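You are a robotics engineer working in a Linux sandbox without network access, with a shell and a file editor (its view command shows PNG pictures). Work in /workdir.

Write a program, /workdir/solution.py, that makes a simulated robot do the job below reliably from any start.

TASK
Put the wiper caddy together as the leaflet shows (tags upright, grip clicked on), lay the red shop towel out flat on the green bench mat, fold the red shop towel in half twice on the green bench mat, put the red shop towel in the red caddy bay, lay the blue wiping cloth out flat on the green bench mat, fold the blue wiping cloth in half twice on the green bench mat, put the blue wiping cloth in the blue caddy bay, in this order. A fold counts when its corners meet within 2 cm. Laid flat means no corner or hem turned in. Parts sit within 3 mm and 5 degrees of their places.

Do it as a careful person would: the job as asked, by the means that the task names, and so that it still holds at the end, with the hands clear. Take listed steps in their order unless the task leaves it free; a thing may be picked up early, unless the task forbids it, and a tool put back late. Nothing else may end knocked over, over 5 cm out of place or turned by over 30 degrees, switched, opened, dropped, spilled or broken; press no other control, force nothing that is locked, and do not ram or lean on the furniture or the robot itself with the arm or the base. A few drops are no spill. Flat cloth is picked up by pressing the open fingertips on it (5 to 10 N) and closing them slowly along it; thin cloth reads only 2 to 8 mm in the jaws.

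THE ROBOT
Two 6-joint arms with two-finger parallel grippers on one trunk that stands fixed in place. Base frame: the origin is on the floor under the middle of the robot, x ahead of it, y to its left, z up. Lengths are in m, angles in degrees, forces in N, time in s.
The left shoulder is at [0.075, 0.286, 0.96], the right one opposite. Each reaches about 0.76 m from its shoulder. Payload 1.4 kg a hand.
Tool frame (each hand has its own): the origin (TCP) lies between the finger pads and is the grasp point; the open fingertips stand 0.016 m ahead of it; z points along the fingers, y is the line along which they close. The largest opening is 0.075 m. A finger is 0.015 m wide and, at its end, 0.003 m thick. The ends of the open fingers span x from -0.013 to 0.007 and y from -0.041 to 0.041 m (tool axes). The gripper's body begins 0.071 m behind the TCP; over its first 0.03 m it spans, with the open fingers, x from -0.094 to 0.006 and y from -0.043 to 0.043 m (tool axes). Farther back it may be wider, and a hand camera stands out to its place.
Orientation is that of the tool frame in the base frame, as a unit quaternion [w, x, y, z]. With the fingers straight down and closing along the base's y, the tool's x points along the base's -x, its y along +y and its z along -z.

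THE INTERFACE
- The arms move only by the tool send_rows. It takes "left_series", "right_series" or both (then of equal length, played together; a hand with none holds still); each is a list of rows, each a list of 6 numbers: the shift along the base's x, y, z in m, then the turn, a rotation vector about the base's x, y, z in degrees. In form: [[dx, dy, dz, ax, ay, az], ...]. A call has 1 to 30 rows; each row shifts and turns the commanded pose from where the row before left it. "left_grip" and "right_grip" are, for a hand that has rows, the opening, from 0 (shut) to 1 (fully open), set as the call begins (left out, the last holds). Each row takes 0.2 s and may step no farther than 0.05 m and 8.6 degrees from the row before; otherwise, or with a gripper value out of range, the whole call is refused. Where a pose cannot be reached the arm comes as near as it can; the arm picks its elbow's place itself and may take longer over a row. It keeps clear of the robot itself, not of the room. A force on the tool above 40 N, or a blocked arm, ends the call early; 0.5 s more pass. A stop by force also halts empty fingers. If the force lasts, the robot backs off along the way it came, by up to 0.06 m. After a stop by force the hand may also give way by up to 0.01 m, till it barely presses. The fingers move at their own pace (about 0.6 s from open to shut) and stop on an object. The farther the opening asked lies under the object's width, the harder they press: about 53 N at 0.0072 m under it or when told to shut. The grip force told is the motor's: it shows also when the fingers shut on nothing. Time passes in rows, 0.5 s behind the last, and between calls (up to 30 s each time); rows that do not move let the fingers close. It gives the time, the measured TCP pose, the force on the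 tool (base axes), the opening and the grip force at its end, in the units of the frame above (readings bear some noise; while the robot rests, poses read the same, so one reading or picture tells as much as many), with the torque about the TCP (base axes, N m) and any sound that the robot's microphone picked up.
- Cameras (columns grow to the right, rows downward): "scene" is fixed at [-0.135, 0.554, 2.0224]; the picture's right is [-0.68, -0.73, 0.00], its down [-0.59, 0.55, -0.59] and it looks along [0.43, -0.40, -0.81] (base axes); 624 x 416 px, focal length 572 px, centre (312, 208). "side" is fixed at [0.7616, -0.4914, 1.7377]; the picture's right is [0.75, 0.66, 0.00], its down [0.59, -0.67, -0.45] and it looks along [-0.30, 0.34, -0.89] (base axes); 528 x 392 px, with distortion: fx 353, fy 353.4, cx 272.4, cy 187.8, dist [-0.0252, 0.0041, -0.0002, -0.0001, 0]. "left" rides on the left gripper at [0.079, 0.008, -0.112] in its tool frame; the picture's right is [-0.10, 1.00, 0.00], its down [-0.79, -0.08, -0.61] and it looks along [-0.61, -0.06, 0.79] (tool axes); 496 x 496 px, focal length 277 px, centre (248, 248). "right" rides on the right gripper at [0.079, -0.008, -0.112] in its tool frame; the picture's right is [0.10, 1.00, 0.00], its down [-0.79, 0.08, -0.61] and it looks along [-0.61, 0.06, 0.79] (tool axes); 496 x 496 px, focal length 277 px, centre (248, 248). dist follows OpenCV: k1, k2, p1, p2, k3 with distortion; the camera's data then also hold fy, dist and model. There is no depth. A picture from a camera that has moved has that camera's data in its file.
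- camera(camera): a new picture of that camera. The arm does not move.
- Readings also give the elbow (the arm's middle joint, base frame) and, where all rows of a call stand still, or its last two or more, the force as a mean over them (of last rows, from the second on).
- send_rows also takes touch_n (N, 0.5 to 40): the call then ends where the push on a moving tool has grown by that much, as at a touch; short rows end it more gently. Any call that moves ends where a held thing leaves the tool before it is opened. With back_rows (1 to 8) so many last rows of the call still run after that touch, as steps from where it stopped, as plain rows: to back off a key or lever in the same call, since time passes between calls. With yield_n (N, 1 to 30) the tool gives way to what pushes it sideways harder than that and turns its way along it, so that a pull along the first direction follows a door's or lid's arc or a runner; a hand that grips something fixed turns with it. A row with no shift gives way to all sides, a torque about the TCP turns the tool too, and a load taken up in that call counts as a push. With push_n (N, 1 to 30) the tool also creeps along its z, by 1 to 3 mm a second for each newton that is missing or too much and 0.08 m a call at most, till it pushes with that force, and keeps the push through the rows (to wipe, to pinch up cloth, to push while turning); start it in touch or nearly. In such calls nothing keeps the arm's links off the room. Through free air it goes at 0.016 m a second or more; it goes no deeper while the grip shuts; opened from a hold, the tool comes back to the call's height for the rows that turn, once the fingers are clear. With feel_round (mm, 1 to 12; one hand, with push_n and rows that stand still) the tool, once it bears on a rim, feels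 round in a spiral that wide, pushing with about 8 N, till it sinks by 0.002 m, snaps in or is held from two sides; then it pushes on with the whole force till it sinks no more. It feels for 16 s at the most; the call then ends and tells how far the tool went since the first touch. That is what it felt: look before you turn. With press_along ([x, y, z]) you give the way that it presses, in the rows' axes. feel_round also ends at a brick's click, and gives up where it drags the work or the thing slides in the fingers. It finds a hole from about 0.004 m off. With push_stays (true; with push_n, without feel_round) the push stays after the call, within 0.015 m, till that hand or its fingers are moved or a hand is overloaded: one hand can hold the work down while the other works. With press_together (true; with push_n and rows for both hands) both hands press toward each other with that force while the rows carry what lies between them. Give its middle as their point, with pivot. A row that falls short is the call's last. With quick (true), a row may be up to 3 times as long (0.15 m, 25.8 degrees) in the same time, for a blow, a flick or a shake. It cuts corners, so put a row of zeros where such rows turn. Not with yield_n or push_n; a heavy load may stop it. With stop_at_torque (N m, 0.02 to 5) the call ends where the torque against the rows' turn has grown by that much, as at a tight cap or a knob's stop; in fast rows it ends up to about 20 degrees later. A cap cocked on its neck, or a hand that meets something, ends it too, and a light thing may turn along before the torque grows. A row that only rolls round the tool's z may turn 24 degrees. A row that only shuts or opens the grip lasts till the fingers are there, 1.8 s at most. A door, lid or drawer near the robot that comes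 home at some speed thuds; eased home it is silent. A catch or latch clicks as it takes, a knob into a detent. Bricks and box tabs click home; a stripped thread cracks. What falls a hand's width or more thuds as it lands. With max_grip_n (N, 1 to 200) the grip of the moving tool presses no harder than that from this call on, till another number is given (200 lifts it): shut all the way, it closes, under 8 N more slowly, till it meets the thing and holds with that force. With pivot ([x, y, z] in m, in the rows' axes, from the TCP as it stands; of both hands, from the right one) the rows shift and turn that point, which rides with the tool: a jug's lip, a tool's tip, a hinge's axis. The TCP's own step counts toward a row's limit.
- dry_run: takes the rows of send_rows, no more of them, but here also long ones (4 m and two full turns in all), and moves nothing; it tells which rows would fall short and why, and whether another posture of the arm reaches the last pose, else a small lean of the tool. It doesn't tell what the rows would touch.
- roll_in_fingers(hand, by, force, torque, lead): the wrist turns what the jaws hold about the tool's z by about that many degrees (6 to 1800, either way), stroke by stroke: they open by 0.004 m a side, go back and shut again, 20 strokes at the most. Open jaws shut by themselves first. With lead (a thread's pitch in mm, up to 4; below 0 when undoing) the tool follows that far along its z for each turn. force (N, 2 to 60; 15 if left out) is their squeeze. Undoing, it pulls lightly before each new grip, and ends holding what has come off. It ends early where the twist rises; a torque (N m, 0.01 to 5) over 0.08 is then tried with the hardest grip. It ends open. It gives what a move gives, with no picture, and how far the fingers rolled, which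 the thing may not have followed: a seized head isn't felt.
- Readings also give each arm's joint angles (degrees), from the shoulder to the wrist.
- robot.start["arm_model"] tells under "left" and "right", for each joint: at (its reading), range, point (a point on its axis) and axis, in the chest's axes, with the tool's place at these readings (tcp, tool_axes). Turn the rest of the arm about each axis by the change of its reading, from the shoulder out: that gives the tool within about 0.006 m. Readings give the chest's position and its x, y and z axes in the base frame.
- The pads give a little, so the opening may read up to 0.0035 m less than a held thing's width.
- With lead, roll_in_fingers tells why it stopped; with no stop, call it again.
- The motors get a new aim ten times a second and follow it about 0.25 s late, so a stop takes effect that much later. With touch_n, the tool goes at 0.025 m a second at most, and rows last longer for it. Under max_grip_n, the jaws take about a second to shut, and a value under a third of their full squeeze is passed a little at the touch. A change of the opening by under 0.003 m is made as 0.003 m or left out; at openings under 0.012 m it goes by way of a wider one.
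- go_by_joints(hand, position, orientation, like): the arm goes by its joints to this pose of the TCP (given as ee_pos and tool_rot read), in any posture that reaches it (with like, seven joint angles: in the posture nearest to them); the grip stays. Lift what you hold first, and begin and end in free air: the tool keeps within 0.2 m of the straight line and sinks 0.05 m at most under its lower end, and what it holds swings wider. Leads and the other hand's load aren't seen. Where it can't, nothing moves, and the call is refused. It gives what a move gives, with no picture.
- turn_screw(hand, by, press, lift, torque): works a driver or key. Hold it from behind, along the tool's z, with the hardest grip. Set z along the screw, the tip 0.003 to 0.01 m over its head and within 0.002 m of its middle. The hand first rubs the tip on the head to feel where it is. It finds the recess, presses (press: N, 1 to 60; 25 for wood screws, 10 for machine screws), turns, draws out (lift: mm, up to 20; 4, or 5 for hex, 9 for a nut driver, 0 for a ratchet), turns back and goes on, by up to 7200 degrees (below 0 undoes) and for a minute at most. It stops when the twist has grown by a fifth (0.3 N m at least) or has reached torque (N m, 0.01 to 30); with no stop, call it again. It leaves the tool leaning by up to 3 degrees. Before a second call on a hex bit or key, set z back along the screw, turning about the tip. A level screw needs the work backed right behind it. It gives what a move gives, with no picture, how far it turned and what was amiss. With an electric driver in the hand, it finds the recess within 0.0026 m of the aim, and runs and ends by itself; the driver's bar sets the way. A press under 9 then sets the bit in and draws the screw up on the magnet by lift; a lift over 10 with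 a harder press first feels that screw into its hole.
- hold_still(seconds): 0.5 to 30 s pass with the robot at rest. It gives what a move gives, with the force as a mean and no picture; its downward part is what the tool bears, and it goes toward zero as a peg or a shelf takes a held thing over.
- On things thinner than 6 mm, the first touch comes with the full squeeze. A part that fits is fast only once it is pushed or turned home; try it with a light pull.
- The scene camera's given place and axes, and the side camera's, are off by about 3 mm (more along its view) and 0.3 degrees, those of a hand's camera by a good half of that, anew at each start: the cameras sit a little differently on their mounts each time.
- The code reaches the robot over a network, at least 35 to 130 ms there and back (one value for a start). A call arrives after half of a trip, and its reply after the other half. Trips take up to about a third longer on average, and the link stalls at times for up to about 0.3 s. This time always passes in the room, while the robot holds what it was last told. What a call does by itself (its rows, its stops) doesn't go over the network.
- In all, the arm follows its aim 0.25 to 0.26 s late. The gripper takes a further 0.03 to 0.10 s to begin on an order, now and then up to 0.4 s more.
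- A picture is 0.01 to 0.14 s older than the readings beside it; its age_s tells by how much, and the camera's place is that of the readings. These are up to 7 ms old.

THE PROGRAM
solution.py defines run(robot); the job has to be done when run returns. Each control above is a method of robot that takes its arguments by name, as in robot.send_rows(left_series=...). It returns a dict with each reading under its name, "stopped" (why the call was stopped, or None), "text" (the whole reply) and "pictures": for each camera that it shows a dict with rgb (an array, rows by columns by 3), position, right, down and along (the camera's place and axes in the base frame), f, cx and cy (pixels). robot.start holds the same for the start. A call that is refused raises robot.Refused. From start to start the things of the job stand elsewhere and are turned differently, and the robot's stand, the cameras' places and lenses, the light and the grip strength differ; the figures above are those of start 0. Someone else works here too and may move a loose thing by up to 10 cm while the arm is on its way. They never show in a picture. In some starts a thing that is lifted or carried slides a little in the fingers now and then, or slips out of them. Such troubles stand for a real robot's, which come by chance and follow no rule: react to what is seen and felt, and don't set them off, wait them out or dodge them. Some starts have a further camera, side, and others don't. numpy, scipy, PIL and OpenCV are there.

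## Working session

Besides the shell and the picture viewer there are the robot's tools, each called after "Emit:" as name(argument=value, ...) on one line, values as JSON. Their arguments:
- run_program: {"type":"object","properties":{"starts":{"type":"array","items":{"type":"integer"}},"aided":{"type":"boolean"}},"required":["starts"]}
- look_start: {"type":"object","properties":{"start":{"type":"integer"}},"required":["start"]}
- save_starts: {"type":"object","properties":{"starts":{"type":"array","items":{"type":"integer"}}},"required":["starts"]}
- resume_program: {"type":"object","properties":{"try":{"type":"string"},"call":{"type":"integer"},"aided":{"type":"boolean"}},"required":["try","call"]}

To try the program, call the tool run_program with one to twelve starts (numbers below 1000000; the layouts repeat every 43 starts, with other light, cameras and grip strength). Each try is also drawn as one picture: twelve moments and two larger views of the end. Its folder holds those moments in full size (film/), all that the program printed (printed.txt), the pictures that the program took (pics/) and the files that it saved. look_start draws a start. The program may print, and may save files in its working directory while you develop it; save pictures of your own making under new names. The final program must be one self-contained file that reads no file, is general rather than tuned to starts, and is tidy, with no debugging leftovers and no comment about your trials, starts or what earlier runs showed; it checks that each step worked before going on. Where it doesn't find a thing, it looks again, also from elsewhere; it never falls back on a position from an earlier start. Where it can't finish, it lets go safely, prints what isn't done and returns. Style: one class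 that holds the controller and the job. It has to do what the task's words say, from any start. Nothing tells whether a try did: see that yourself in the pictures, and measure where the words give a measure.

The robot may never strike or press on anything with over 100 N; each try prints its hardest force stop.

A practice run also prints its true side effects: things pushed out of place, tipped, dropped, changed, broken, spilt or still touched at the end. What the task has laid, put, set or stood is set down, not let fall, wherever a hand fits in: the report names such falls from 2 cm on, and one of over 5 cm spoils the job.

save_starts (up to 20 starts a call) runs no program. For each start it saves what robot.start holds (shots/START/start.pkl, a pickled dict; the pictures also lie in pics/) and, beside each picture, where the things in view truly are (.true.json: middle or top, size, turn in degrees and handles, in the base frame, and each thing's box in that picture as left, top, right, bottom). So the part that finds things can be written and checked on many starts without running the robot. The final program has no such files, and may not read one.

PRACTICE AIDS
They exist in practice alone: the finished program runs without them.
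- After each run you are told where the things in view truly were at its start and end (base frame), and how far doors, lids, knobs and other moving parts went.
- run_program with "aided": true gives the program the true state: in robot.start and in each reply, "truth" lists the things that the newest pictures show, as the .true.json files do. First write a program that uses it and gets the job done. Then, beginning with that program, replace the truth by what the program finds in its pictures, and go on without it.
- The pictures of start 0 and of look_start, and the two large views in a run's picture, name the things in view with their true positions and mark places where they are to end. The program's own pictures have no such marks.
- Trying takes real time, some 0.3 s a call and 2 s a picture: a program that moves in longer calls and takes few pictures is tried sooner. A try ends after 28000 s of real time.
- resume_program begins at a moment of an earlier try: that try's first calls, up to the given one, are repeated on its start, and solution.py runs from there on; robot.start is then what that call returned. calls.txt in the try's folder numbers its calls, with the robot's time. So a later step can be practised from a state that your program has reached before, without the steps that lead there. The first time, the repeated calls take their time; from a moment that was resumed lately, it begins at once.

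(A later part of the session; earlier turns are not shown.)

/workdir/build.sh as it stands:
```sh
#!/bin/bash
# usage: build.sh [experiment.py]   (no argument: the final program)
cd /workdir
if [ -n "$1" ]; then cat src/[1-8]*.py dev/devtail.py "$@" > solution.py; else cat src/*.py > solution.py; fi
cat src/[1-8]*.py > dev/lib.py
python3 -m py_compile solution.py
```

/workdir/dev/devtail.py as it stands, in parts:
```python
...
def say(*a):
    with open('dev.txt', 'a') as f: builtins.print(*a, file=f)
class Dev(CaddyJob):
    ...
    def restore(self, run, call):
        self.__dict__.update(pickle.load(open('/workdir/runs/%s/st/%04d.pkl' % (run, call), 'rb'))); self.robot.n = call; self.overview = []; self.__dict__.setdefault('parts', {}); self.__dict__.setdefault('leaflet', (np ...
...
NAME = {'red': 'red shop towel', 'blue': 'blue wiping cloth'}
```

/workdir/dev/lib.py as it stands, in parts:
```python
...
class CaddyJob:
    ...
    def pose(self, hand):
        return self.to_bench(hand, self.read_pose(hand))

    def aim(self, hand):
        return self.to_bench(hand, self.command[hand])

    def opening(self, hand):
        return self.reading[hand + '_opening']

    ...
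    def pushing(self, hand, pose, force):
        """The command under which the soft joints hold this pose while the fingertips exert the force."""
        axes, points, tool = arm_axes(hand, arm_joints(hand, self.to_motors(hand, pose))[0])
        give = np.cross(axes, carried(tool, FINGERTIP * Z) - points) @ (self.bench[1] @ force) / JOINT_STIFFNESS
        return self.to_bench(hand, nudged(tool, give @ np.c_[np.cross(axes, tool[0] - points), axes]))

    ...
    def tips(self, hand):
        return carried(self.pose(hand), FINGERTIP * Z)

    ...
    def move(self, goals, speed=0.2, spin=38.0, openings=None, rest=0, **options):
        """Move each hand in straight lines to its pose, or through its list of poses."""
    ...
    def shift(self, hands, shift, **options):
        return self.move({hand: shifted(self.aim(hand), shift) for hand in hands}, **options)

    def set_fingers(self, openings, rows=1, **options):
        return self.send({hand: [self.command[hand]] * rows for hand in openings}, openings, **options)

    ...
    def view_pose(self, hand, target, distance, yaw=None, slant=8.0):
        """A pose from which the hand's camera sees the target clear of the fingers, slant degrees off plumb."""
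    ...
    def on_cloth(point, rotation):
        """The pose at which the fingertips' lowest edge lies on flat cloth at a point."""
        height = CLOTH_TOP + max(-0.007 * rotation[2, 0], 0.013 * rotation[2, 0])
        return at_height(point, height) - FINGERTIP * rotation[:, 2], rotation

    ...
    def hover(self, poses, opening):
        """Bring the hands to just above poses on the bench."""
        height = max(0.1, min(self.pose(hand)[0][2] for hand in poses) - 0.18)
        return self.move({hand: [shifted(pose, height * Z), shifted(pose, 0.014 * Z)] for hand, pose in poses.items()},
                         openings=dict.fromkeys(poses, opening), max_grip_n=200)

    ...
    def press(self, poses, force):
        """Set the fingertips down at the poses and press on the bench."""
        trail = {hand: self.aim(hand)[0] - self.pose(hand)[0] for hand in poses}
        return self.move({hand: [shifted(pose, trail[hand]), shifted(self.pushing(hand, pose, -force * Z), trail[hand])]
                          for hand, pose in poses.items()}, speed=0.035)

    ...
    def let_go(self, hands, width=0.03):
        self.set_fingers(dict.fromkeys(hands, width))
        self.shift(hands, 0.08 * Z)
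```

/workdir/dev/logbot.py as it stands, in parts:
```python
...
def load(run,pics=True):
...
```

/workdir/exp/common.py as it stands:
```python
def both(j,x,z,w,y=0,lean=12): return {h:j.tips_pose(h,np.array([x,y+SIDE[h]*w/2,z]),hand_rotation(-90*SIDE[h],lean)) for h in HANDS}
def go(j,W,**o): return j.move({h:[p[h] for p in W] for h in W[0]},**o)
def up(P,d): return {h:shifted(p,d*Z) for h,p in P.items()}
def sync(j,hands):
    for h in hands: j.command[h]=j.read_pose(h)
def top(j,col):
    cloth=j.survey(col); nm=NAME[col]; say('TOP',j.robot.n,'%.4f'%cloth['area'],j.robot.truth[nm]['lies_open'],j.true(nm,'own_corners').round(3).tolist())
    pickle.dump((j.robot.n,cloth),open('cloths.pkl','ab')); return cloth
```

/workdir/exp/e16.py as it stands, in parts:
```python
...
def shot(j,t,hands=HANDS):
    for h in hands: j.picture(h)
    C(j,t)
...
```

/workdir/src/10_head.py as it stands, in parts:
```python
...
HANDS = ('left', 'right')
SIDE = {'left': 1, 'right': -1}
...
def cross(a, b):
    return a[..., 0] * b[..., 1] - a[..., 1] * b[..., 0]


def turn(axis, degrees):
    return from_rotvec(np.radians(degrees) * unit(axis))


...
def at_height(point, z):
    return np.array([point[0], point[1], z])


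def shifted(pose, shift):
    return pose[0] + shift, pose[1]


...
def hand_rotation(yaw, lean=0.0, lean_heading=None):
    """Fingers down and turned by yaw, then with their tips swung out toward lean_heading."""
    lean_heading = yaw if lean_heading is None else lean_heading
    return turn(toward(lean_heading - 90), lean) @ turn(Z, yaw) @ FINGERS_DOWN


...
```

```bash
cd /workdir && cat src/15_parts.py src/30_assembly.py; cat dev/last.sh dev/hands.py dev/tops.py dev/mock.py dev/logbot.py dev/dv.py
```

```text
# ---------------------------------------------------------------- the caddy's parts

def prism(outline, half_depth):
    return np.vstack([np.add(outline, half_depth), np.subtract(outline, half_depth)])


def part_pieces(name, hidden=0.0):
    """The prisms by whose outlines a part is known, without what its lowest stretch hides.
    A part's frame has its origin under the part's middle and x along it."""
    if name == 'divider':
        return [prism([(x0, 0, z0), (x1, 0, z1)], 0.0025 * Y) for x0, z0, x1, z1 in
                ((-0.035, 0.084, 0.035, 0.084), (-0.096, 0.046, -0.05, 0.07), (0.05, 0.07, 0.096, 0.046))]
    if name == 'grip':
        half = np.array([(0, 0.008, 0), (0, 0.012, 0.0205), (0, 0.008, 0.026)])
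        return [prism(np.r_[half, half[::-1] * [1, -1, 1]], 0.045 * X)]
    return [prism([(-0.03, 0, hidden), (0.03, 0, hidden), (0.03, 0, 0.07), (-0.03, 0, 0.07)], 0.002 * Y)]


def part_tone(name, view):
    """An image in which the part stands out from what is around it by about 1."""
    if name not in view:
        r, g, b = np.moveaxis(cv2.GaussianBlur(view['image'], (0, 0), 0.8) + 25, 2, 0)
        view[name] = {'divider': 4 * np.log(g), 'grip': -1.5 * np.log(np.max([r, g, b], 0)),
                      'red tag': 1.4 * np.log(r / g), 'blue tag': 1.4 * np.log(b / r)}[name]
    return view[name]


def outline_match(name, pieces, views, poses, reach):
    """For many poses (an array of positions, one of rotations): how well the views show the part's outline there."""
    total, seen = 0, 0.15
    for view in views:
        tone, clear = part_tone(name, view), view['clear'].astype(np.float32)
        contrasts, shown, weights = [], [], []
        for piece in pieces:
            corners = project(view, poses[0][:, None] + piece @ poses[1].transpose(0, 2, 1))
            rings = np.arange(len(piece)).reshape(2, -1)
            first = corners[:, np.r_[rings.ravel(), rings[0]]]
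            along = corners[:, np.r_[np.roll(rings, 1, 1).ravel(), rings[1]]] - first
            normal = unit(along[..., ::-1] * [1, -1])
            beside = normal @ corners.transpose(0, 2, 1) - (normal * first).sum(-1, keepdims=True)
            outward = (beside.max(-1) < 0.01) * 1.0 - (beside.min(-1) > -0.01)
            points = first + along * np.linspace(0.1, 0.9, 5)[:, None, None, None]
            step = reach * outward[..., None] * normal
            contrasts.append(np.tanh(sample(tone, points - step) - sample(tone, points + step)))
            shown.append(sample(clear, points + 2 * step) * sample(clear, points - 2 * step))
            weights.append(np.sqrt(length(along)) * abs(outward))
        weights = np.hstack(weights)
        weights = np.dstack(shown) * weights / (5 * weights.sum(1, keepdims=True) + 1e-9)
        total, seen = total + (np.dstack(contrasts) * weights).sum((0, 2)), seen + weights.sum((0, 2))
    return total / seen


def fit_part(name, pieces, views, pose, spread):
    """The pose near the given one that matches the views best, and the match. The spread tells how
    far it may be off, as shifts along and turns about the part's own axes."""
    random = np.random.default_rng(0)
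    middle, covariance = np.zeros(6), np.diag(np.square(spread))
    for reach in np.r_[np.linspace(3, 1.5, 6), [1.5] * 4]:
        twists = random.multivariate_normal(middle, covariance, 200, check_valid='ignore')
        poses = carried(pose, twists[:, :3]), pose[1] @ Rotation.from_rotvec(twists[:, 3:]).as_matrix()
        match = outline_match(name, pieces, views, poses, reach)
        best = np.argsort(0.002 * ((twists / np.maximum(spread, 1e-5)) ** 2).sum(1) - match)[:20]
        middle, covariance = twists[best].mean(0), np.cov(twists[best].T) + 0.15 * covariance
    return compose(pose, (middle[:3], from_rotvec(middle[3:]))), match[best].mean()


def fit_standing_part(name, views, pose):
    pieces = part_pieces(name, STAND_DEPTH)
    return fit_part(name, pieces, views, pose, [0.003, 0.003, 0, 0, 0, 0.006 / PART_SIZE[name][0]])


def search_part(name, views, places):
    """The pose, upright at one of the places, at which the views show the part best, and the match."""
    pieces = part_pieces(name, STAND_DEPTH)
    inner = np.vstack([0.6 * piece + 0.4 * piece.mean(0) for piece in pieces])
    widest = np.ones([15 if name == 'divider' else 81] * 2, np.uint8)
    lacks = [view['clear'] * (1 - np.tanh(cv2.dilate(cv2.morphologyEx(part_tone(name, view), cv2.MORPH_TOPHAT, widest), disc(2))))
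             for view in views]

    def promise(points):
        lack = np.max([sample(image, project(view, points)) for view, image in zip(views, lacks)], 0)
        return (1 - lack) * np.any([sample(view['clear'], project(view, points)) for view in views], 0)

    places = places[np.argsort(-promise(places + pieces[0].mean(0)))[:2500]]
    leads = []
    for yaw in np.arange(0, 180, 0.7 / PART_SIZE[name][0]):
        likely = places[np.argsort(-promise(places[:, None] + inner @ turn(Z, -yaw)).mean(1))[:400]]
        match = outline_match(name, pieces, views, (likely, turn(Z, yaw)[None]), 2.5)
        leads.append((match.max(), (likely[match.argmax()], turn(Z, yaw))))
    leads.sort(key=lambda lead: -lead[0])
    return max((fit_standing_part(name, views, pose) for _, pose in leads[:4]), key=lambda fit: fit[1])


def search_leaflet(views):
    """The pose of the leaflet, which leans back beyond the mat: the middle of its lower edge, with z up along it."""
    _, width, height = LEAFLET_SIZE
    sheet = [prism([(0, -width / 2, 0), (0, width / 2, 0), (0, width / 2, height), (0, -width / 2, height)], 0.001 * X)]
    places = level_grid((0.17, -0.25), (0.42, 0.25), 0.008, 0.001).reshape(-1, 3)
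    rotations = [turn(Z, yaw) @ turn(Y, LEAFLET_LEAN) for yaw in range(-24, 25, 2)]
    match = np.array([outline_match('divider', sheet, views, (places, rotation[None]), 4.0) for rotation in rotations])
    rotation, place = np.unravel_index(match.argmax(), match.shape)
    return places[place], rotations[rotation]

    # ------------------------------------------------------------ finding and taking the parts

    def gap_to_things(self, hand, pose, opening, but=None):
        """The least distance from a hand to the caddy and the parts, and from all but its fingers to the bench."""
        centres, radii = (values[6:] for values in self.balls(hand, pose))
        jaws = jaw_points(pose, opening)
        boxes = [(compose(self.caddy, (np.array(foot), np.eye(3))), size) for foot, size in CADDY_WALLS]
        boxes += [(self.leaflet, LEAFLET_SIZE)] + [(place, PART_SIZE[name]) for name, place in self.parts.items() if name != but]
        return min((centres[:, 2] - radii).min(),
                   *(min(box_gap(jaws, *box).min(), (box_gap(centres, *box) - radii).min()) for box in boxes))

    def fly(self, goals, height=0.15, **options):
        """Move the hands to their poses over the top of everything on the bench."""
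        return self.move({hand: [(at_height(position, max(position[2], height)), rotation)
                                 for position, rotation in (self.aim(hand), goal)] + [goal]
                          for hand, goal in goals.items()}, **options)

    def find_part(self, name):
        """Search the bench for a part, and make sure of it from close by; gives the close views."""
        places = level_grid((-0.18, -0.66), (0.45, 0.2), 0.004, PART_FOOT[name]).reshape(-1, 3)
        places = places[(abs(carried(inverse(self.caddy), places)[:, :2]) - CADDY_HALF).max(1) > 0.01]
        for attempt in range(4):
            if attempt or not self.overview:
                self.overview = []
                for target, yaw in (((0.2, -0.08, 0), 20), ((0.25, -0.35, 0), -5), ((0.15, -0.48, 0), -45), ((-0.04, -0.5, 0), -75)):
                    self.fly({'right': self.view_pose('right', target, 0.4, yaw + 12 * attempt, 26)}, openings={'right': 0.0})
                    self.overview.append(self.look('right'))
            place = search_part(name, self.overview, places)[0]
            views = self.inspect_part(name, place)
            if views:
                return views
            if attempt:
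                places = places[length(places - place[0]) > 0.03]
        raise RuntimeError(f'the {name} is not to be found standing on the bench')

    def inspect_part(self, name, place):
        """Fix a part's pose from two close views; gives them, or None if the part is not there."""
        views = []
        top = carried(place, PART_SIZE[name][2] * Z)
        for off in (-45, 15):
            self.fly({'right': self.view_pose('right', top, 0.24, self.bearing('right', top) + off, 28)}, openings={'right': 0.03})
            views.append(self.look('right'))
        near = level_grid(place[0] - 0.012, place[0] + 0.012, 0.003, PART_FOOT[name]).reshape(-1, 3)
        place, match = search_part(name, views, near)
        say('INSPECT', name, match, place[0], heading(place[1][:, 0]))
        if match < PART_MATCH:
            return None
        self.parts[name] = place
        return views

    def plan_grasp(self, name):
        """The right hand's most upright pose, and its opening, for taking a part across its thickness."""
        place, size = self.parts[name], PART_SIZE[name]
        if name == 'grip':
            choices = itertools.product(range(-24, 65, 4), range(-32, 33, 4), (0, 15, -15, 30, -30, 42, -42, 54, -54), (0, 0.015, 0.028))
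        else:
            choices = itertools.product(range(-24, 67, 3), [0], range(-15, 16, 5), (0, 0.008, 0.015))
        choices = sorted(choices, key=lambda c: np.hypot(c[0], 1.5 * c[1]) + abs(c[2]) + 700 * c[3])
        for (lean, roll, skew, nearer), way in itertools.product(choices, (0, 180)):
            rotation = turn(Z, way + skew) @ turn(X, roll) @ hand_rotation(0, lean)
            overlap = {'grip': 0.009 + 0.012 * rotation[2, 2] ** 4, 'divider': 0.034}.get(name, 0.027)
            tips = at_height(0.006 * rotation[:, 2] - nearer * toward(way), size[2] - overlap)
            pose = compose(place, (tips - FINGERTIP * rotation[:, 2], rotation))
            if arm_joints('right', compose(self.bench, pose))[1] < -0.12:
                continue
            path = [pose, shifted(pose, 0.03 * Z), shifted(pose, -0.02 * pose[1][:, 2])]
            if min(self.room('right', p) for p in path) > 3:
                opening = next((width for width in np.arange(size[1] + 0.015, FULL_OPENING, 0.004)
                                if box_gap(jaw_points(pose, width), place, size).min() > 0.003), None)
                if opening and all(self.gap_to_things('right', p, opening, name) > 0.003 for p in path):
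                    say('GRASP', name, lean, roll, skew, nearer, way, round(opening, 3))
                    return pose, opening
        raise RuntimeError(f'the {name} is out of reach')

    def holds_part(self, name):
        return -0.0036 < self.opening('right') - PART_SIZE[name][1] < 0.006

    def take_part(self, name, views, wary):
        """Grasp a part and lift it clear; gives its pose in the right hand, or None if that failed.
        When wary, the hand stays off unless its last look shows the part still there."""
        grasp, opening = self.plan_grasp(name)
        back = -grasp[1][:, 2]
        self.fly({'right': shifted(grasp, 0.02 * back + 0.035 * Z)}, openings={'right': opening}, max_grip_n=200)
        views = views + [self.look('right')]
        planned = self.parts[name]
        say('LAST', fit_standing_part(name, views[-1:], planned)[1])
        if wary and fit_standing_part(name, views[-1:], planned)[1] < PART_MATCH / 2:
            return None
        place = fit_standing_part(name, views, planned)[0]
        grasp = compose(place, compose(inverse(planned), grasp))
        self.move({'right': shifted(grasp, 0.02 * back + 0.012 * Z)}, speed=0.06)
        self.move_on({'right': grasp}, speed=0.04)
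        held = compose(inverse(self.pose('right')), place)
        self.set_fingers({'right': 0.0})
        self.report(name)
        if self.holds_part(name) and abs(held[1][1, 0]) < 0.35:
            if self.shift(['right'], 0.035 * Z, speed=0.05) and self.holds_part(name):
                del self.parts[name]
                return held
        self.set_fingers({'right': self.opening('right') + 0.015})
        self.shift(['right'], 0.02 * back + 0.03 * Z, speed=0.08)
        return None

    def set_on_mat(self, name, held):
        """Set the part in the right hand down on the mat, where it can be taken from straight above."""
        place = np.array([-0.01, -0.04, MAT_TOP]), turn(Z, heading((self.aim('right')[1] @ held[1])[:, 0]))
        pose = compose(place, inverse(held))
        self.fly({'right': shifted(pose, 0.012 * Z)})
        self.move_on({'right': shifted(pose, -0.002 * Z)}, speed=0.03)
        self.set_fingers({'right': PART_SIZE[name][1] + 0.014})
        self.shift(['right'], -0.04 * pose[1][:, 2], speed=0.08)
        self.parts[name] = place

    # ------------------------------------------------------------ putting the caddy together

    def seat_of(self, name):
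        """Where a part belongs."""
        position, yaw = PART_SEAT[name]
        return compose(self.caddy, (np.array(position), turn(Z, yaw)))

    def held_for(self, place, held):
        """How the hand holds a part, counted that way round in which it best reaches a place with it."""
        across = np.sign(held[1][1, 1]) * Y
        held = held[0] * [1, 0, 1], from_rotvec(np.cross(held[1][:, 1], across)) @ held[1]
        return max((compose(held, (np.zeros(3), turn(Z, way))) for way in (0, 180)),
                   key=lambda held: self.room('right', compose(place, inverse(held))))

    def show_part(self, name, held):
        """Hold a part over the mat, and give its pose in the hand as both hands' cameras show it."""
        place = np.array([0.04, -0.07, 0.025]), np.eye(3)
        held = self.held_for(place, held)
        self.fly({'right': compose(place, inverse(held)), 'left': self.view_pose('left', place[0], 0.36, -70, 50)}, CARRY_HEIGHT)
        views = [self.look(hand) for hand in HANDS]
        self.park('left')
        tool = views[1]['tool']
        fits = [fit_part(name, part_pieces(name), views, compose(tool, held), np.array([0.003 * k, 0.001, 0.003 * k, 0.01, 0.04 * k, 0.01]))
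                for k in (1, 3)]
        say('INHAND', name, [round(float(f[1]), 2) for f in fits], *[((compose(inverse(compose(tool, held)), f[0])[0] * 1000).round(1), np.degrees(to_rotvec(compose(tool, held)[1].T @ f[0][1])).round(1)) for f in fits])
        place, match = fits[int(fits[1][1] > fits[0][1] + 0.04)]
        return compose(inverse(tool), place) if match > PART_MATCH - 0.1 else held

    def fit_in(self, name, held):
        """Carry the part in the right hand to its seat and put it in; tells whether it went in."""
        held = self.held_for(self.seat_of(name), held)
        corner, mouth = PART_SIZE[name][0] / 2 * X, PART_MOUTH[name]

        def tool(along, aside, height, rise=0.0):
            tilt = from_rotvec(rise / PART_SIZE[name][0] * Y)
            return compose(compose(self.seat_of(name), (corner + [along, aside, height] - tilt @ corner, tilt)), inverse(held))

        def offset():
            return carried(inverse(self.seat_of(name)), compose(self.pose('right'), held)[0])

        def down_to(height):
            off = offset()
            return self.holds_part(name) and off[2] < height and abs(off[1]) < 0.0045 and abs(off[0]) < 0.0065

        self.fly({'right': tool(0, 0, mouth + 0.025)}, CARRY_HEIGHT)
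        if not self.holds_part(name):
            return False
        self.parts[name] = compose(self.pose('right'), held)
        moved = self.look('right')['caddy moved']
        del self.parts[name]
        if moved:
            return False
        self.report(name, held)
        if name == 'grip':
            self.move({'right': tool(0, 0, mouth + 0.01)}, speed=0.05)
            self.move_on({'right': tool(0, 0, mouth + 0.003)}, speed=0.03)
            self.report(name, held)
            self.move_on({'right': tool(0, 0, mouth - 0.009)}, speed=0.03)
            self.report(name, held)
            rim = offset()[2]
            for along in (0, 0.0025, -0.0025, 0.005, -0.005):
                if not down_to(mouth - 0.005) and self.holds_part(name):
                    self.move({'right': [tool(along, 0.003, rim + 0.003), tool(along, 0.003, rim - 0.003),
                                         tool(along, -0.006, rim - 0.005), tool(along, 0.001, rim - 0.012)]}, speed=0.02)
                    self.report(name, held)
            went_in = down_to(mouth - 0.005) and self.push_home(shifted(self.pose('right'), -offset()[2] * Z))
            self.report(name, held)
        else:
            lead, wall = (0.0035, 0.0) if name == 'divider' else (0.006, 0.005)
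            self.move({'right': tool(-lead, wall, mouth + 0.011, 0.012)}, speed=0.05)
            self.move_on({'right': tool(-lead, wall, mouth + 0.005, 0.012)}, speed=0.03)
            self.report(name, held)
            self.move_on({'right': [tool(-lead, -wall, mouth + 0.005, 0.012), tool(-lead, -wall, mouth - 0.006, 0.012),
                                    tool(0.005, -wall, mouth - 0.006, 0.012), tool(0.004, -wall, mouth - 0.008),
                                    tool(0, 0, mouth - 0.014)]}, speed=0.02, spin=8)
            self.report(name, held)
            lowest = next(h for h in np.arange(-0.003, mouth, 0.002) if self.gap_to_things('right', tool(0, 0, h), 0.01) > 0.001)
            went_in = down_to(mouth - 0.007) and self.move({'right': tool(0, 0, lowest)}, speed=0.03) and down_to(max(lowest, 0) + 0.007)
            self.report(name, held)
        if not went_in:
            self.move({'right': tool(0, 0, mouth + 0.02)}, speed=0.04)
        return went_in

    def push_home(self, pose):
        """Push straight down from a pose, ever harder, until a click is heard; tells whether it was."""
        for force in (14, 22, 30):
            self.move({'right': self.pushing('right', pose, -force * Z)}, speed=0.04, rest=1)
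            clicked = bool(re.search(r'heard:.*(snap|click)', self.reading['text']))
            if clicked or self.reading['stopped']:
                break
        self.move({'right': pose}, speed=0.08)
        return clicked

    def off_seat(self, name):
        """How far a part is seen to be from its seat, as a twist in the seat's axes; None if it is not seen there."""
        seat, views = self.seat_of(name), []
        top = carried(seat, PART_SIZE[name][2] * Z)
        for yaw, slant in ((65, 55), (95, 50)) if 'tag' in name else ((-35, 35), (35, 35)):
            self.fly({'right': self.view_pose('right', top, 0.24, yaw, slant)}, openings={'right': 0.03})
            views.append(self.look('right'))
        place, match = fit_part(name, part_pieces(name, 0.05), views, self.seat_of(name), np.array([0.002, 0.001, 0.005, 0.01, 0.05, 0.01]))
        off = compose(inverse(self.seat_of(name)), place)
        say('SEAT', name, round(match, 2), (off[0] * 1000).round(1), np.degrees(to_rotvec(off[1])).round(1))
        return np.r_[off[0], to_rotvec(off[1])] if match > PART_MATCH - 0.1 else None

    def assemble(self, name):
        views = self.find_part(name)
        for attempt in range(7):
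            held = self.take_part(name, views, attempt % 2 == 0)
            if held and (name != 'grip' or self.pose('right')[1][2, 2] < -0.998):
                self.mark('taken')
                for again in range(4):
                    if self.fit_in(name, held):
                        self.set_fingers({'right': PART_SIZE[name][1] + 0.012})
                        self.shift(['right'], 0.05 * Z, speed=0.08)
                        self.parts[name] = self.seat_of(name)
                        return self.off_seat(name)
                    if not self.holds_part(name):
                        raise RuntimeError('DROPPED ' + name)
                    self.find_caddy()
                    held = self.show_part(name, held)
            if held:
                self.set_on_mat(name, held)
            views = self.inspect_part(name, self.parts.pop(name))
            if not views:
                self.overview = []
                views = self.find_part(name)
cd /workdir; date; R=$(ls runs | tail -1); cut -c1-${2:-200} runs/$R/dev.txt | grep -E "${1:-TOP|PINCH|>>}"; tail -5 runs/$R/printed.txt; cd dev; python3 tops.py ${R%_*} ${3:-0.0015} ${4:-5} ${R#*start}
"""hands.py run cols size: the low hand pictures"""
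from dv import *
V=views(sys.argv[1],False); S=int(sys.argv[3]); ims=[]; lo,hi=(int(sys.argv[4]),int(sys.argv[5])) if len(sys.argv)>4 else (0,9999)
for n,v in V.items():
    if 'tool' in v and v['tool'][0][2]<0.2 and lo<=n<=hi:
        im=cv2.imread('/workdir/runs/%s/im/%04d_%s.png'%(sys.argv[1],n,v['name'])); r=int(sys.argv[6]) if len(sys.argv)>6 else 90
        ims.append(label(cv2.resize(im[215-r:215+r,248-r:248+r],(S,S),interpolation=cv2.INTER_CUBIC),'%d %s'%(n,v['name'])))
cv2.imwrite('/workdir/v/b.png',montage(ims,int(sys.argv[2])))
"""tops.py run starts... : rectified surveys, one row per start (robot at the bottom)"""
from dv import *
def allp(f):
    out=[]
    try:
        with open(f,'rb') as h:
            while True: out.append(pickle.load(h))
    except Exception: return out
def topview(vs,lo=(-0.24,-0.21),hi=(0.21,0.24),step=0.002):
    G=level_grid(lo,hi,step,CLOTH_TOP)[::-1,::-1]; im=np.zeros(G.shape); best=np.full(G.shape[:2],9.0)
    for v in vs:
        if 'image' not in v: fill(v)
        px=project(v,G); d=np.where(sample(v['clear'].astype(np.float32),px)>0.99,length(G-v['camera'][0]),9.0)
        m=d<best; im[m]=sample(v['image'],px)[m]; best=np.minimum(best,d)
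    px=lambda p:(int((G[0,0,1]-p[1])/step),int((G[0,0,0]-p[0])/step))
    return bgr(im),px
if __name__=='__main__':
    rows=[]; step=float(sys.argv[2]); N=int(sys.argv[3])
    for s in sys.argv[4:]:
        run='%s_start%s'%(sys.argv[1],s); V=views(run,False); C=allp('/workdir/runs/%s/cloths.pkl'%run); P=dict(allp('/workdir/runs/%s/plans.pkl'%run)); row=[]
        for n,c in C:
            ns=c.get('ns') or [k for k in V if n-5<=k<=n and 'tool' in V[k] and V[k]['tool'][0][2]>0.15]
            im,px=topview([V[k] for k in ns],step=step); nm=NAME[c['colour']]
            if nm in V[n]['truth']:
                for k,p in enumerate(true(V[n],nm,'own_corners')): cv2.circle(im,px(p),2,[(0,255,255),(255,255,255),(0,0,0),(255,0,255)][k],-1)
            for h,pose in P.get(n,{}).items(): cv2.line(im,px(carried(pose,[0,0.016,0.016])),px(carried(pose,[0,-0.016,0.016])),(0,255,0),1)
            row.append(label(im,'%s/%d %.2f'%(s,n,V[n]['truth'].get(nm,{}).get('lies_open',0))))
        rows+=row+[row[0]*0]*(-len(row)%N)
    cv2.imwrite('/workdir/v/a.png',montage(rows,N))
"""kinematic mock: python3 dev/mock.py [start]"""
import sys,os,pickle,shutil,numpy as np,cv2,time
sys.path.insert(0,'/workdir'); import solution as S
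from scipy.spatial.transform import Rotation as Ro
class Refused(Exception): pass
class Mock:
    Refused=Refused
    def __init__(s):
        s.st=pickle.load(open('/workdir/shots/0/start.pkl','rb')); s.t=0; s.P={}; s.op={h:0.075 for h in S.HANDS}
        for h in S.HANDS:
            w,x,y,z=s.st[h+'_tool_rot']; s.P[h]=(np.array(s.st[h+'_ee_pos']),Ro.from_quat([x,y,z,w]).as_matrix())
        s.mount={h:S.compose(S.inverse(s.P[h]),S.CaddyJob.given_camera(s.st['pictures'][h])) for h in S.HANDS}
        s.rng=np.random.default_rng(0); s.k=0; s.draw(); s.start=dict(s.read(),pictures={c:s.pic(c) for c in s.st['pictures']})
    def draw(s):
        s.map=np.full((1600,1200,3),170,np.uint8)
        def poly(p,c): cv2.fillPoly(s.map,[((np.array(p)+[0.425,0.8])*1000).astype(np.int32)],c)
        sq=np.array([[1,1],[-1,1],[-1,-1],[1,-1]])
        poly(sq*0.165,(50,120,90)); poly(sq*S.PATCH_HALF+[0.04-0.097,-0.305],(190,50,50)); poly(sq*S.PATCH_HALF+[0.04+0.097,-0.305],(60,100,200))
        c=(170,60,60) if int(sys.argv[1] if len(sys.argv)>1 else 0)%2==0 else (60,100,190)
        if s.k==0: poly(sq*0.07+s.rng.normal(0,0.02,(4,2))+[-0.06,0.33],c)
        else: poly(sq*0.13@S.turn(S.Z,s.rng.normal(0,20)/s.k**2)[:2,:2]+s.rng.normal(0,0.03,(4,2))/s.k**3,c)
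    def pic(s,c):
        p=dict(s.st['pictures'][c]); cam=S.compose(s.P[c],s.mount[c]) if c in S.HANDS else S.CaddyJob.given_camera(p)
        p['position']=cam[0]; p['right'],p['down'],p['along']=cam[1].T; H,W=p['rgb'].shape[:2]
        v={'camera':cam,'focus':np.array([p['f']]*2),'centre':np.array([p['cx'],p['cy']])-0.5,'lens':np.array(p.get('dist',[0,0])[:2],float)}
        g=S.on_plane(v,np.dstack(np.meshgrid(np.arange(W),np.arange(H))),0.743)
        p['rgb']=cv2.GaussianBlur(cv2.remap(s.map,((g[...,:2]+[0,0.8])*1000).astype(np.float32),None,1,borderValue=(150,150,150)),(0,0),0.7); return p
    def truth(s):
        return [dict(name=n,centre=[0.4,0,0.75],top=[0.425,0,0.742],own_corners=[[0.4,0,0.75]]*4,lies_open=0.5,yaw=0,tilt=0) for n in ('green bench mat','red shop towel','blue wiping cloth','divider','red tag','blue tag','carry grip')]
    def read(s,stopped=None):
        r={'time':s.t,'stopped':stopped,'text':'time','pictures':{},'truth':s.truth()}
        for h in S.HANDS:
            x,y,z,w=Ro.from_matrix(s.P[h][1]).as_quat(); r.update({h+'_ee_pos':s.P[h][0].tolist(),h+'_tool_rot':[w,x,y,z],h+'_opening':max(0.0015,s.op[h]),h+'_grip_force':50,h+'_ft_force':[0,0,0],h+'_moment':[0,0,0]})
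        return r
    def camera(s,camera): return {'pictures':{camera:s.pic(camera)},'truth':s.truth()}
    def hold_still(s,seconds): s.t+=seconds; return s.read()
    def send_rows(s,**k):
        laid=False
        for h in S.HANDS:
            rows=k.get(h+'_series',[]); assert len(rows)<=30
            if h+'_grip' in k:
                assert rows; laid|=s.op[h]==0 and k[h+'_grip']>0 and s.P[h][0][2]<0.78; s.op[h]=k[h+'_grip']*0.075
            for r in rows:
                f=3 if k.get('quick') else 1
                assert S.length(r[:3])<=0.05*f and S.length(r[3:])<=8.6*f
                s.P[h]=S.nudged(s.P[h],np.r_[r[:3],np.radians(r[3:])])
            if rows: n=len(rows)
        if laid: s.k+=1; s.draw()
        s.t+=0.6+0.2*n; return s.read()
d='/tmp/mock/x_start%s'%(sys.argv[1] if len(sys.argv)>1 else 0); shutil.rmtree(d,True); os.makedirs(d); os.chdir(d)
t=time.time(); m=Mock(); S.run(m); print('ok sim %.0f real %.0f'%(m.t,time.time()-t))
import pickle,time,numpy as np,cv2,os
class Log:
    """dev wrapper: records every call"""
    def __init__(s,robot):
        s._r=robot; s.start=robot.start; s.Refused=robot.Refused; s.n=0; s.f=open('log.pkl','wb'); s.t0=time.time()
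        os.makedirs('im',exist_ok=True)
        s.truth={}
        s._rec('start',{},robot.start,0)
    def _rec(s,name,kw,r,dt):
        d=dict(r); P={}
        for c,p in (r.get('pictures') or {}).items():
            p=dict(p); fn='im/%04d_%s.png'%(s.n,c); cv2.imwrite(fn,p.pop('rgb')[...,::-1],[cv2.IMWRITE_PNG_COMPRESSION,1]); p['file']=fn; P[c]=p
        d['pictures']=P
        for t in r.get('truth') or []: s.truth[t['name']]=t
        pickle.dump((s.n,name,kw,d,dt),s.f); s.f.flush()
    def __getattr__(s,name):
        fn=getattr(s._r,name)
        def call(**kw):
            t=time.time(); s.n+=1
            r=fn(**kw); s._rec(name,kw,r,time.time()-t); return r
        return call
def load(run,pics=True):
    out=[]
    with open(run+'/log.pkl','rb') as f:
        while True:
            try: e=pickle.load(f)
            except Exception: break
            if pics:
                for p in e[3]['pictures'].values(): p['rgb']=cv2.imread(run+'/'+p['file'])[...,::-1].copy()
            out.append(e)
    return out
import sys,pickle,cv2,numpy as np
sys.path.insert(0,'/workdir/dev'); sys.path.insert(0,'/workdir/tools')
from lib import *
from mont import montage
from logbot import load
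np.set_printoptions(precision=4,suppress=True,linewidth=200)
def views(run,pics=True):
    out={}
    with open('/workdir/runs/%s/views.pkl'%run,'rb') as f:
        while True:
            try: v=pickle.load(f)
            except Exception: break
            out[v['n']]=v
    for v in out.values(): v['run']=run; v['gain']=next((u['gain'] for u in out.values() if u['name']==v['name'] and u.get('gain') is not None),1)
    if pics:
        for v in out.values(): fill(v)
    return out
def fill(v):
    rgb=cv2.imread('/workdir/runs/%s/im/%04d_%s.png'%(v['run'],v['n'],v['name']))[...,::-1]
    v['image']=rgb.astype(np.float32)*v.get('gain',1); v.update(colour_masks(v['image'])); return v
def bgr(im): return np.ascontiguousarray(np.clip(im,0,255).astype(np.uint8)[...,::-1])
def label(i,t,y=12):
    cv2.putText(i,t,(3,y),0,0.42,(0,0,0),3);cv2.putText(i,t,(3,y),0,0.42,(0,255,255),1); return i
class Off(CaddyJob):
    def __init__(s,v):
        s.bench=v['bench']; s.caddy=v['caddy']; s.v=v
        s.play={h:np.zeros(6) for h in HANDS}; s.error={h:np.zeros(len(ERROR_SPREAD)) for h in HANDS}
    def pose(s,h): return s.v['hands'][h][0]
    def opening(s,h): return s.v['hands'][h][1]
_fill=fill
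def fill(v):
    _fill(v); j=Off(v); name=v['name']
    balls=[b for h in HANDS if h!=name for b in zip(*j.balls(h,j.pose(h)))]
    v['clear']=1-hidden_pixels(v,j.opening(name) if name in HANDS else 0,balls); return v
def true(v,name,key='centre'): return np.array(v['truth'][name][key])-np.array(v['truth']['green bench mat']['top'])+MAT_TOP*Z
NAME = {'red': 'red shop towel', 'blue': 'blue wiping cloth'}
```

```bash
cd /workdir && bash dev/last.sh "TOP|PINCH|>>|HANG|SIDES" 200 0.0015 4; cd dev; python3 hands.py 025_start7 6 200
```

```text
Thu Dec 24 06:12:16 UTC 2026
TOP 137 0.0753 0.99 [[0.115, 0.139, 0.005], [0.116, -0.137, 0.003], [-0.162, -0.136, 0.003], [-0.15, 0.125, 0.003]]
SIDES [268.3 273.3 272.7 277.8]
PINCHA True [0.002, 0.0025]
HANG up [[0.131, 0.155, 0.018], [0.128, -0.121, 0.018], [0.128, -0.119, 0.016], [0.127, 0.137, 0.026]] [  3.  20. 256. 258. 274. 276.]
HANG down [[0.107, 0.154, 0.013], [0.106, -0.122, 0.003], [0.108, -0.119, 0.003], [0.091, 0.139, 0.007]] [  4.  23. 259. 261. 273. 276.]
TOP 154 0.0385 0.5 [[0.107, 0.154, 0.013], [0.106, -0.122, 0.003], [0.108, -0.119, 0.003], [0.091, 0.139, 0.007]]
SIDES [137.2 278.4 136.9 274.3]
PINCHB True 0.0022 [ -0. -10.   0.  -0.]
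HANG pinched [[0.099, 0.135, 0.018], [0.106, -0.105, 0.005], [0.107, -0.12, 0.004], [0.094, 0.135, 0.011]] [  9.  15. 240. 240. 255. 256.]
HANG up [[0.033, 0.224, 0.01], [0.087, 0.125, 0.026], [-0.004, 0.01, 0.007], [0.079, 0.132, 0.015]] [ 15. 103. 114. 148. 148. 217.]
HANG down [[0.006, 0.133, 0.052], [0.073, 0.102, 0.02], [-0.004, 0.01, 0.006], [0.08, 0.13, 0.015]] [ 29.  80.  83. 121. 132. 147.]
TOP 170 0.0162 0.22 [[0.012, 0.135, 0.051], [0.073, 0.102, 0.019], [-0.004, 0.009, 0.003], [0.079, 0.13, 0.015]]
SIDES [141.6 149.8 160.4  78.7]
HANG f2 [[0.012, 0.135, 0.051], [0.073, 0.102, 0.019], [-0.004, 0.009, 0.003], [0.079, 0.13, 0.015]] [ 29.  76.  76. 122. 136. 147.]
PINCHC True 0.0027
HANG pinched [[0.029, 0.103, 0.055], [0.084, 0.086, 0.033], [-0.007, 0.01, 0.007], [0.079, 0.131, 0.015]] [ 49.  62.  70. 111. 121. 149.]
HANG up [[0.165, -0.206, 0.207], [0.177, -0.272, 0.21], [0.167, -0.279, 0.082], [0.205, -0.276, 0.135]] [ 65.  67.  80. 108. 129. 145.]
HANG down [[0.161, -0.294, 0.054], [0.199, -0.327, 0.027], [0.183, -0.281, 0.009], [0.229, -0.262, 0.027]] [52. 52. 53. 57. 72. 80.]
HANG end [[0.146, -0.281, 0.057], [0.201, -0.326, 0.028], [0.184, -0.281, 0.01], [0.229, -0.261, 0.026]] [51. 52. 60. 71. 77. 91.]
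```

View /workdir/v/a.png

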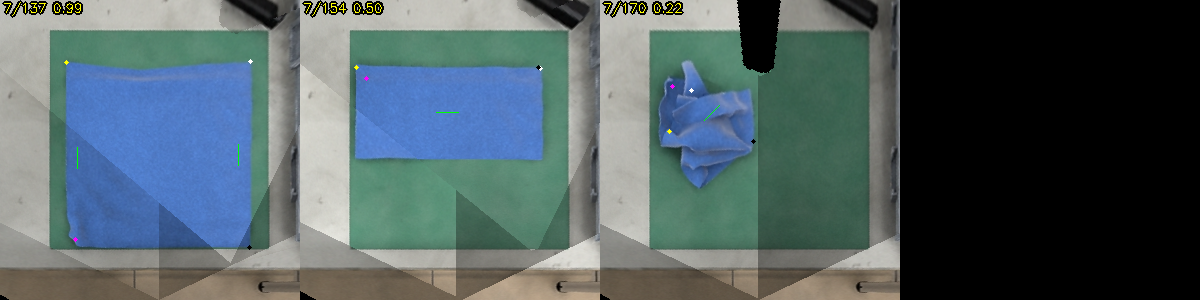

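View /workdir/v/b.png

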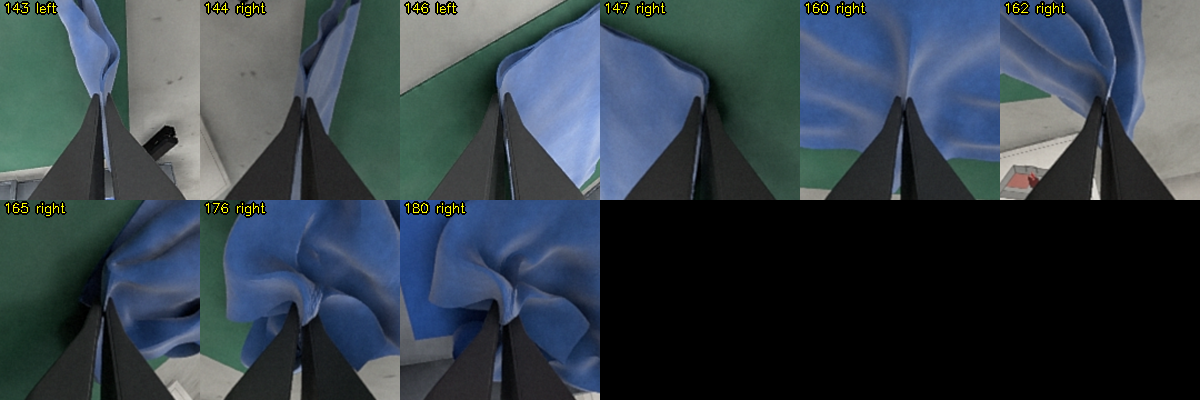

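```bash
cd /workdir && sed -n 1,45p runs/025_start7/dev.txt | cut -c1-260 | grep -v HANG; sed -n 135,160p runs/025_start7/calls.txt | cut -c1-150
```

```text
133 survey 8r 2s t=198 | l [-129.2, 127.9, 330.7] e[1.4, -1.3, 1.0] F[1.8, -1.3, 1.3] op 0.0/39 | r [-130.2, -130.1, 329.3] e[-0.6, 0.6, -0.7] F[-0.9, 0.2, -0.1] op 0.0/40  
134 look left support 226 innov [-0.5 -0.1  0.3] [-0.04  0.03 -0.11] caddy [  39.9 -304.9] 0.06
135 look right support 334 innov [-0.3 -0.2 -0.5] [ 0.1   0.04 -0.04] caddy [  40.1 -305. ] 0.02
136 whole_cloth 8r 2s t=200 | l [-1.1, 34.9, 268.6] e[1.7, -1.4, 1.2] F[-3.5, 2.8, -2.1] op 0.0/39 | r [-168.5, -436.8, 247.7] e[0.7, 0.8, -2.1] F[-0.8, 1.4, -1.4] op 0.0/40  
137 look left support 251 innov [-0.2  0.7  0.5] [-0.11 -0.04  0.06] caddy [  39.7 -304.6] 0.04
TOP 137 0.0753 0.99 [[0.115, 0.139, 0.005], [0.116, -0.137, 0.003], [-0.162, -0.136, 0.003], [-0.15, 0.125, 0.003]]
SIDES [268.3 273.3 272.7 277.8]
138 pinch 20r 4s t=205 | l [-28.9, 124.0, 34.0] e[0.3, -0.0, 1.5] F[1.1, -0.3, 0.4] op 36.0/0 | r [-22.4, -120.7, 33.8] e[1.3, 2.2, 0.9] F[-0.5, -0.9, -0.2] op 36.0/0 {'max_grip_n': 200} 
139 press 6r 3s t=207 | l [-28.4, 124.5, 21.5] e[14.7, -7.3, 17.5] F[0.3, -0.5, 8.3] op 36.0/0 | r [-24.3, -122.8, 20.6] e[14.8, 7.6, 16.2] F[-0.4, 0.6, 8.2] op 36.0/0  
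140 pinch 1r 12s t=213 | l [-28.7, 124.5, 21.5] e[14.2, -7.2, 17.4] F[-0.1, -0.2, 8.4] op 2.0/46 | r [-24.6, -122.8, 20.7] e[14.6, 7.5, 16.2] F[-0.5, -0.9, 8.6] op 2.5/12 {'max_grip_n': 200} 
141 pinch 3r 4s t=214 | l [-28.4, 124.2, 49.7] e[0.0, -0.8, -1.1] F[0.4, 0.2, -0.8] op 2.0/46 | r [-24.1, -121.2, 48.1] e[-0.1, 1.1, -3.0] F[1.9, 0.7, -0.6] op 2.5/13  
PINCHA True [0.002, 0.0025]
142 go 13r 9s t=217 | l [136.8, 143.4, 156.9] e[-2.8, -2.8, -1.7] F[-4.5, 1.3, -1.5] op 2.0/46 | r [137.3, -108.2, 157.2] e[0.1, 4.2, 0.2] F[-5.1, -0.8, -2.1] op 2.5/13  
145 go 12r 9s t=220 | l [-24.8, 144.7, 27.9] e[2.3, -2.5, 2.5] F[0.1, -0.4, 1.7] op 2.0/45 | r [-26.3, -107.6, 26.3] e[4.1, 5.1, 3.2] F[1.0, 0.7, -0.4] op 2.5/12  
148 go 2r 3s t=222 | l [-27.1, 141.3, 28.2] e[0.1, 1.6, -0.9] F[0.3, 1.1, -1.5] op 16.0/0 | r [-29.8, -105.5, 26.6] e[0.9, 0.6, 0.3] F[-0.9, -1.7, 0.5] op 15.5/0  
149 go 6r 4s t=223 | l [-44.7, 140.2, 120.4] e[-1.0, 1.4, -1.9] F[0.1, 0.7, -0.5] op 16.0/0 | r [-47.3, -106.0, 116.1] e[-0.6, -0.5, -3.5] F[-2.1, -0.9, -1.3] op 15.5/0  
150 survey 10r 2s t=226 | l [-128.3, 131.6, 330.7] e[1.2, 0.9, 0.7] F[-1.3, 0.6, -0.8] op 0.0/39 | r [-129.4, -128.7, 327.8] e[0.6, 1.3, -2.2] F[-1.2, -1.5, -1.5] op 0.0/41  
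151 look left support 277 innov [-0.2  0.2  0.6] [-0.09  0.08  0.02] caddy [  39.7 -304.7] 0.05
152 look right support 369 innov [-0.5 -0.3 -0. ] [ 0.11 -0.08  0.14] caddy [  39.7 -305. ] 0.01
153 whole_cloth 8r 2s t=229 | l [5.9, 45.5, 264.9] e[0.6, 0.7, 1.8] F[-2.6, 1.9, -1.9] op 0.0/40 | r [-168.5, -437.5, 248.8] e[1.0, 0.4, -1.2] F[-1.7, 1.0, -0.9] op 0.0/40  
154 look left support 223 innov [-1.   0.   0.6] [-0.05  0.   -0.03] caddy [  40.4 -304.7] 0.15
TOP 154 0.0385 0.5 [[0.107, 0.154, 0.013], [0.106, -0.122, 0.003], [0.108, -0.119, 0.003], [0.091, 0.139, 0.007]]
SIDES [137.2 278.4 136.9 274.3]
### MARK f1 call 154 real 67 sim 228.6
155 park 11r 2s t=232 | l [-170.4, 439.0, 248.8] e[-0.8, 2.4, -0.9] F[-0.8, -0.3, -0.7] op 0.0/40  
156 pinch 16r 3s t=236 | r [40.6, 17.9, 36.9] e[2.7, 1.3, 3.9] F[-0.4, -0.4, 0.6] op 50.0/0 {'max_grip_n': 200} 
157 press 9r 6s t=238 | r [36.3, 16.3, 19.9] e[17.0, 13.2, 34.4] F[-1.8, -1.1, 9.3] op 50.0/0  
158 pinch 1r 18s t=244 | r [35.4, 16.6, 20.1] e[16.1, 13.6, 34.6] F[0.1, -0.4, 8.4] op 2.2/9 {'max_grip_n': 200} 
159 pinch 4r 4s t=245 | r [36.9, 16.7, 47.6] e[-0.2, -0.6, -3.4] F[-1.5, -0.8, -0.1] op 2.2/9  
PINCHB True 0.0022 [ -0. -10.   0.  -0.]
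161 go 14r 9s t=248 | r [-5.2, 167.0, 145.2] e[0.9, -3.3, -8.1] F[-2.2, -2.8, -0.5] op 2.2/9  
164 go 12r 10s t=252 | r [-2.6, 11.0, 23.8] e[0.9, 1.5, 0.8] F[-2.6, -0.1, 0.6] op 2.2/10  
166 go 2r 3s t=253 | r [-2.2, 11.4, 27.9] e[0.6, 2.6, 0.9] F[0.0, 1.1, -0.1] op 22.2/0  
167 go 6r 3s t=254 | r [-0.9, -15.9, 113.3] e[1.3, 0.9, -5.3] F[2.6, 0.7, 0.1] op 22.2/0  
168 survey 8r 2s t=257 | l [-128.9, 131.7, 329.3] e[0.5, 0.8, -1.0] F[1.8, -1.4, 1.2] op 0.0/39 | r [-129.8, -128.8, 328.3] e[0.2, 1.2, -1.7] F[-0.9, -1.1, -0.6] op 0.0/38  
169 look left support 278 innov [-0.5  0.   0. ] [-0.08  0.15 -0.06] caddy [  39.9 -304.7] 0.06
170 look right support 379 innov [-0.1 -0.8 -0.4] [ 0.   -0.01 -0.06] caddy [  39.9 -304.9] 0.04
TOP 170 0.0162 0.22 [[0.012, 0.135, 0.051], [0.073, 0.102, 0.019], [-0.004, 0.009, 0.003], [0.079, 0.13, 0.015]]
SIDES [141.6 149.8 160.4  78.7]
135 197.8 s camera
136 200.2 s send_rows
137 200.2 s camera
138 205.2 s send_rows
139 207.0 s send_rows
140 212.6 s send_rows
141 213.9 s send_rows
142 217.2 s send_rows
143 217.2 s camera
144 217.4 s camera
145 220.4 s send_rows
146 220.5 s camera
147 220.6 s camera
148 221.6 s send_rows
149 223.4 s send_rows
150 226.0 s send_rows
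151 226.0 s camera
152 226.2 s camera
153 228.6 s send_rows
154 228.6 s camera
155 231.7 s send_rows
156 235.5 s send_rows
157 237.9 s send_rows
158 243.5 s send_rows
159 244.9 s send_rows
160 244.9 s camera
```

```bash
cd /workdir && cat > exp/e17.py <<'EOF'
def last_cloth(run,n):
    with open('/workdir/runs/%s/cloths.pkl'%run,'rb') as f:
        while True:
            k,c=pickle.load(f)
            if k==n: return c
def edge_pose(j,h,e,inward,W,gap,roll,lean,yaw):
    """outer finger on the mat, gap outside the edge point e"""
    n=at_height(inward,0); R=turn(np.cross(n,Z),roll)@hand_rotation(yaw,lean); half=R[:,1]*np.sign(R[:,1]@n)*W/2
    return shifted(j.on_cloth(e-gap*inward,R),half-0.002*Z)
def edge_test(j,cloth,y,W,roll,plough,bias,force=7,h='right',lean=10):
    O=cloth['outline']; near=O[abs(O[:,1]-y)<0.008]; e=np.array([near[:,0].max(),y]); n=np.array([-1.0,0]); N=at_height(n,0)
    P=edge_pose(j,h,e,n,W,0.006,roll,lean,-90*SIDE[h])
    j.hover({h:P},W); trail=j.aim(h)[0]-j.pose(h)[0]; j.press({h:P},force); shot(j,'pressed',[h])
    if plough or bias: j.move({h:shifted(j.pushing(h,shifted(P,plough*N),bias*N-force*Z),trail)},speed=0.03); shot(j,'plough',[h])
    j.set_fingers({h:0.0}); say('PINCHE',y,j.opening(h),j.tips(h)[0]-e[0]); shot(j,'shut',[h])
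    j.move({h:shifted((j.pose(h)[0],P[1]),0.025*Z)},speed=0.06); shot(j,'lift',HANDS)
    j.shift([h],-0.02*Z,speed=0.06); j.let_go([h],0.02)
EOF
cat > exp/r.py <<'EOF'
def run(robot):
    j=Dev(robot); j.restore('025_start7',154); col='blue'; j.nm=NAME[col]; j.pics=True; j.force=7; j.squeeze=200
    body(j,col)
def body(j,col):
    cloth=last_cloth('025_start7',154)
    j.move({'left':j.view_pose('left',[0.08,0.02,0],0.3,-75,55)})
    edge_test(j,cloth,-0.08,0.04,0,0,0)
    edge_test(j,cloth,0.0,0.03,4,0,3)
    j.move({'left':j.view_pose('left',[0.08,0.1,0],0.3,-85,55)})
    edge_test(j,cloth,0.08,0.03,12,0.022,4,force=5,lean=30)
    top(j,col)
EOF
cat /tmp/m.py; ./build.sh exp/common.py exp/e16.py exp/e17.py exp/r.py /tmp/m.py && python3 dev/mock.py 1 && ./build.sh exp/common.py exp/e16.py exp/e17.py exp/r.py
```

```text
def run(robot):
    j=Dev(robot); j.calibrate(); col='blue'; j.nm=NAME[col]; j.pics=True; j.force=7; j.squeeze=200; j.held=[]; robot.k=3; robot.draw(); body(j,col)
ok sim 75 real 8
```

Emit:
resume_program(try="025_start7", call=154, aided=true)

```text
start 7: the program ran to its end; ended at 285 s after 44 calls; force stops 0; side effects: none; picture: runs/026_start7/film.png
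truly, at the start (base frame, m): divider middle [0.351, -0.49, 0.788], turned 21.0 degrees; red tag middle [0.528, -0.46, 0.781], turned 5.0 degrees; blue tag middle [0.703, -0.456, 0.781], turned 9.0 degrees; carry grip middle [0.621, -0.136, 0.753], turned 57.0 degrees; red shop towel middle [0.363, 0.343, 0.758], its own corners [[0.408, 0.37, 0.741], [0.451, 0.326, 0.757], [0.299, 0.359, 0.741], [0.326, 0.429, 0.741]], 27% lying open; green bench mat top [0.425, 0.0, 0.742], turned -90.0 degrees; red caddy bay top [0.368, -0.305, 0.744], turned -90.0 degrees; blue wiping cloth middle [0.582, 0.264, 0.755], its own corners [[0.496, 0.277, 0.741], [0.548, 0.169, 0.744], [0.567, 0.173, 0.761], [0.603, 0.39, 0.741]], 26% lying open; blue caddy bay top [0.562, -0.305, 0.744], turned -90.0 degrees; divider stand middle [0.351, -0.49, 0.753], turned 21.0 degrees; wiper caddy middle [0.465, -0.301, 0.765], turned -90.0 degrees; first tag stand middle [0.528, -0.46, 0.753], turned 5.0 degrees
truly, at the end (base frame, m): divider middle [0.351, -0.49, 0.788], turned 21.0 degrees; red tag middle [0.528, -0.46, 0.781], turned 5.0 degrees; blue tag middle [0.703, -0.456, 0.781], turned 9.0 degrees; carry grip middle [0.621, -0.136, 0.753], turned 57.0 degrees; red shop towel middle [0.363, 0.343, 0.758], its own corners [[0.408, 0.37, 0.741], [0.451, 0.326, 0.757], [0.299, 0.359, 0.741], [0.326, 0.429, 0.741]], 27% lying open; green bench mat top [0.425, 0.0, 0.742], turned -90.0 degrees; red caddy bay top [0.368, -0.305, 0.744], turned -90.0 degrees; blue wiping cloth middle [0.463, 0.012, 0.748], its own corners [[0.526, 0.111, 0.76], [0.532, -0.113, 0.748], [0.535, -0.109, 0.743], [0.527, 0.113, 0.751]], 46% lying open; blue caddy bay top [0.562, -0.305, 0.744], turned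 -90.0 degrees; divider stand middle [0.351, -0.49, 0.753], turned 21.0 degrees; wiper caddy middle [0.465, -0.301, 0.765], turned -90.0 degrees; first tag stand middle [0.528, -0.46, 0.753], turned 5.0 degrees; leaflet middle [0.813, 0.021, 0.873], turned -78.0 degrees
```

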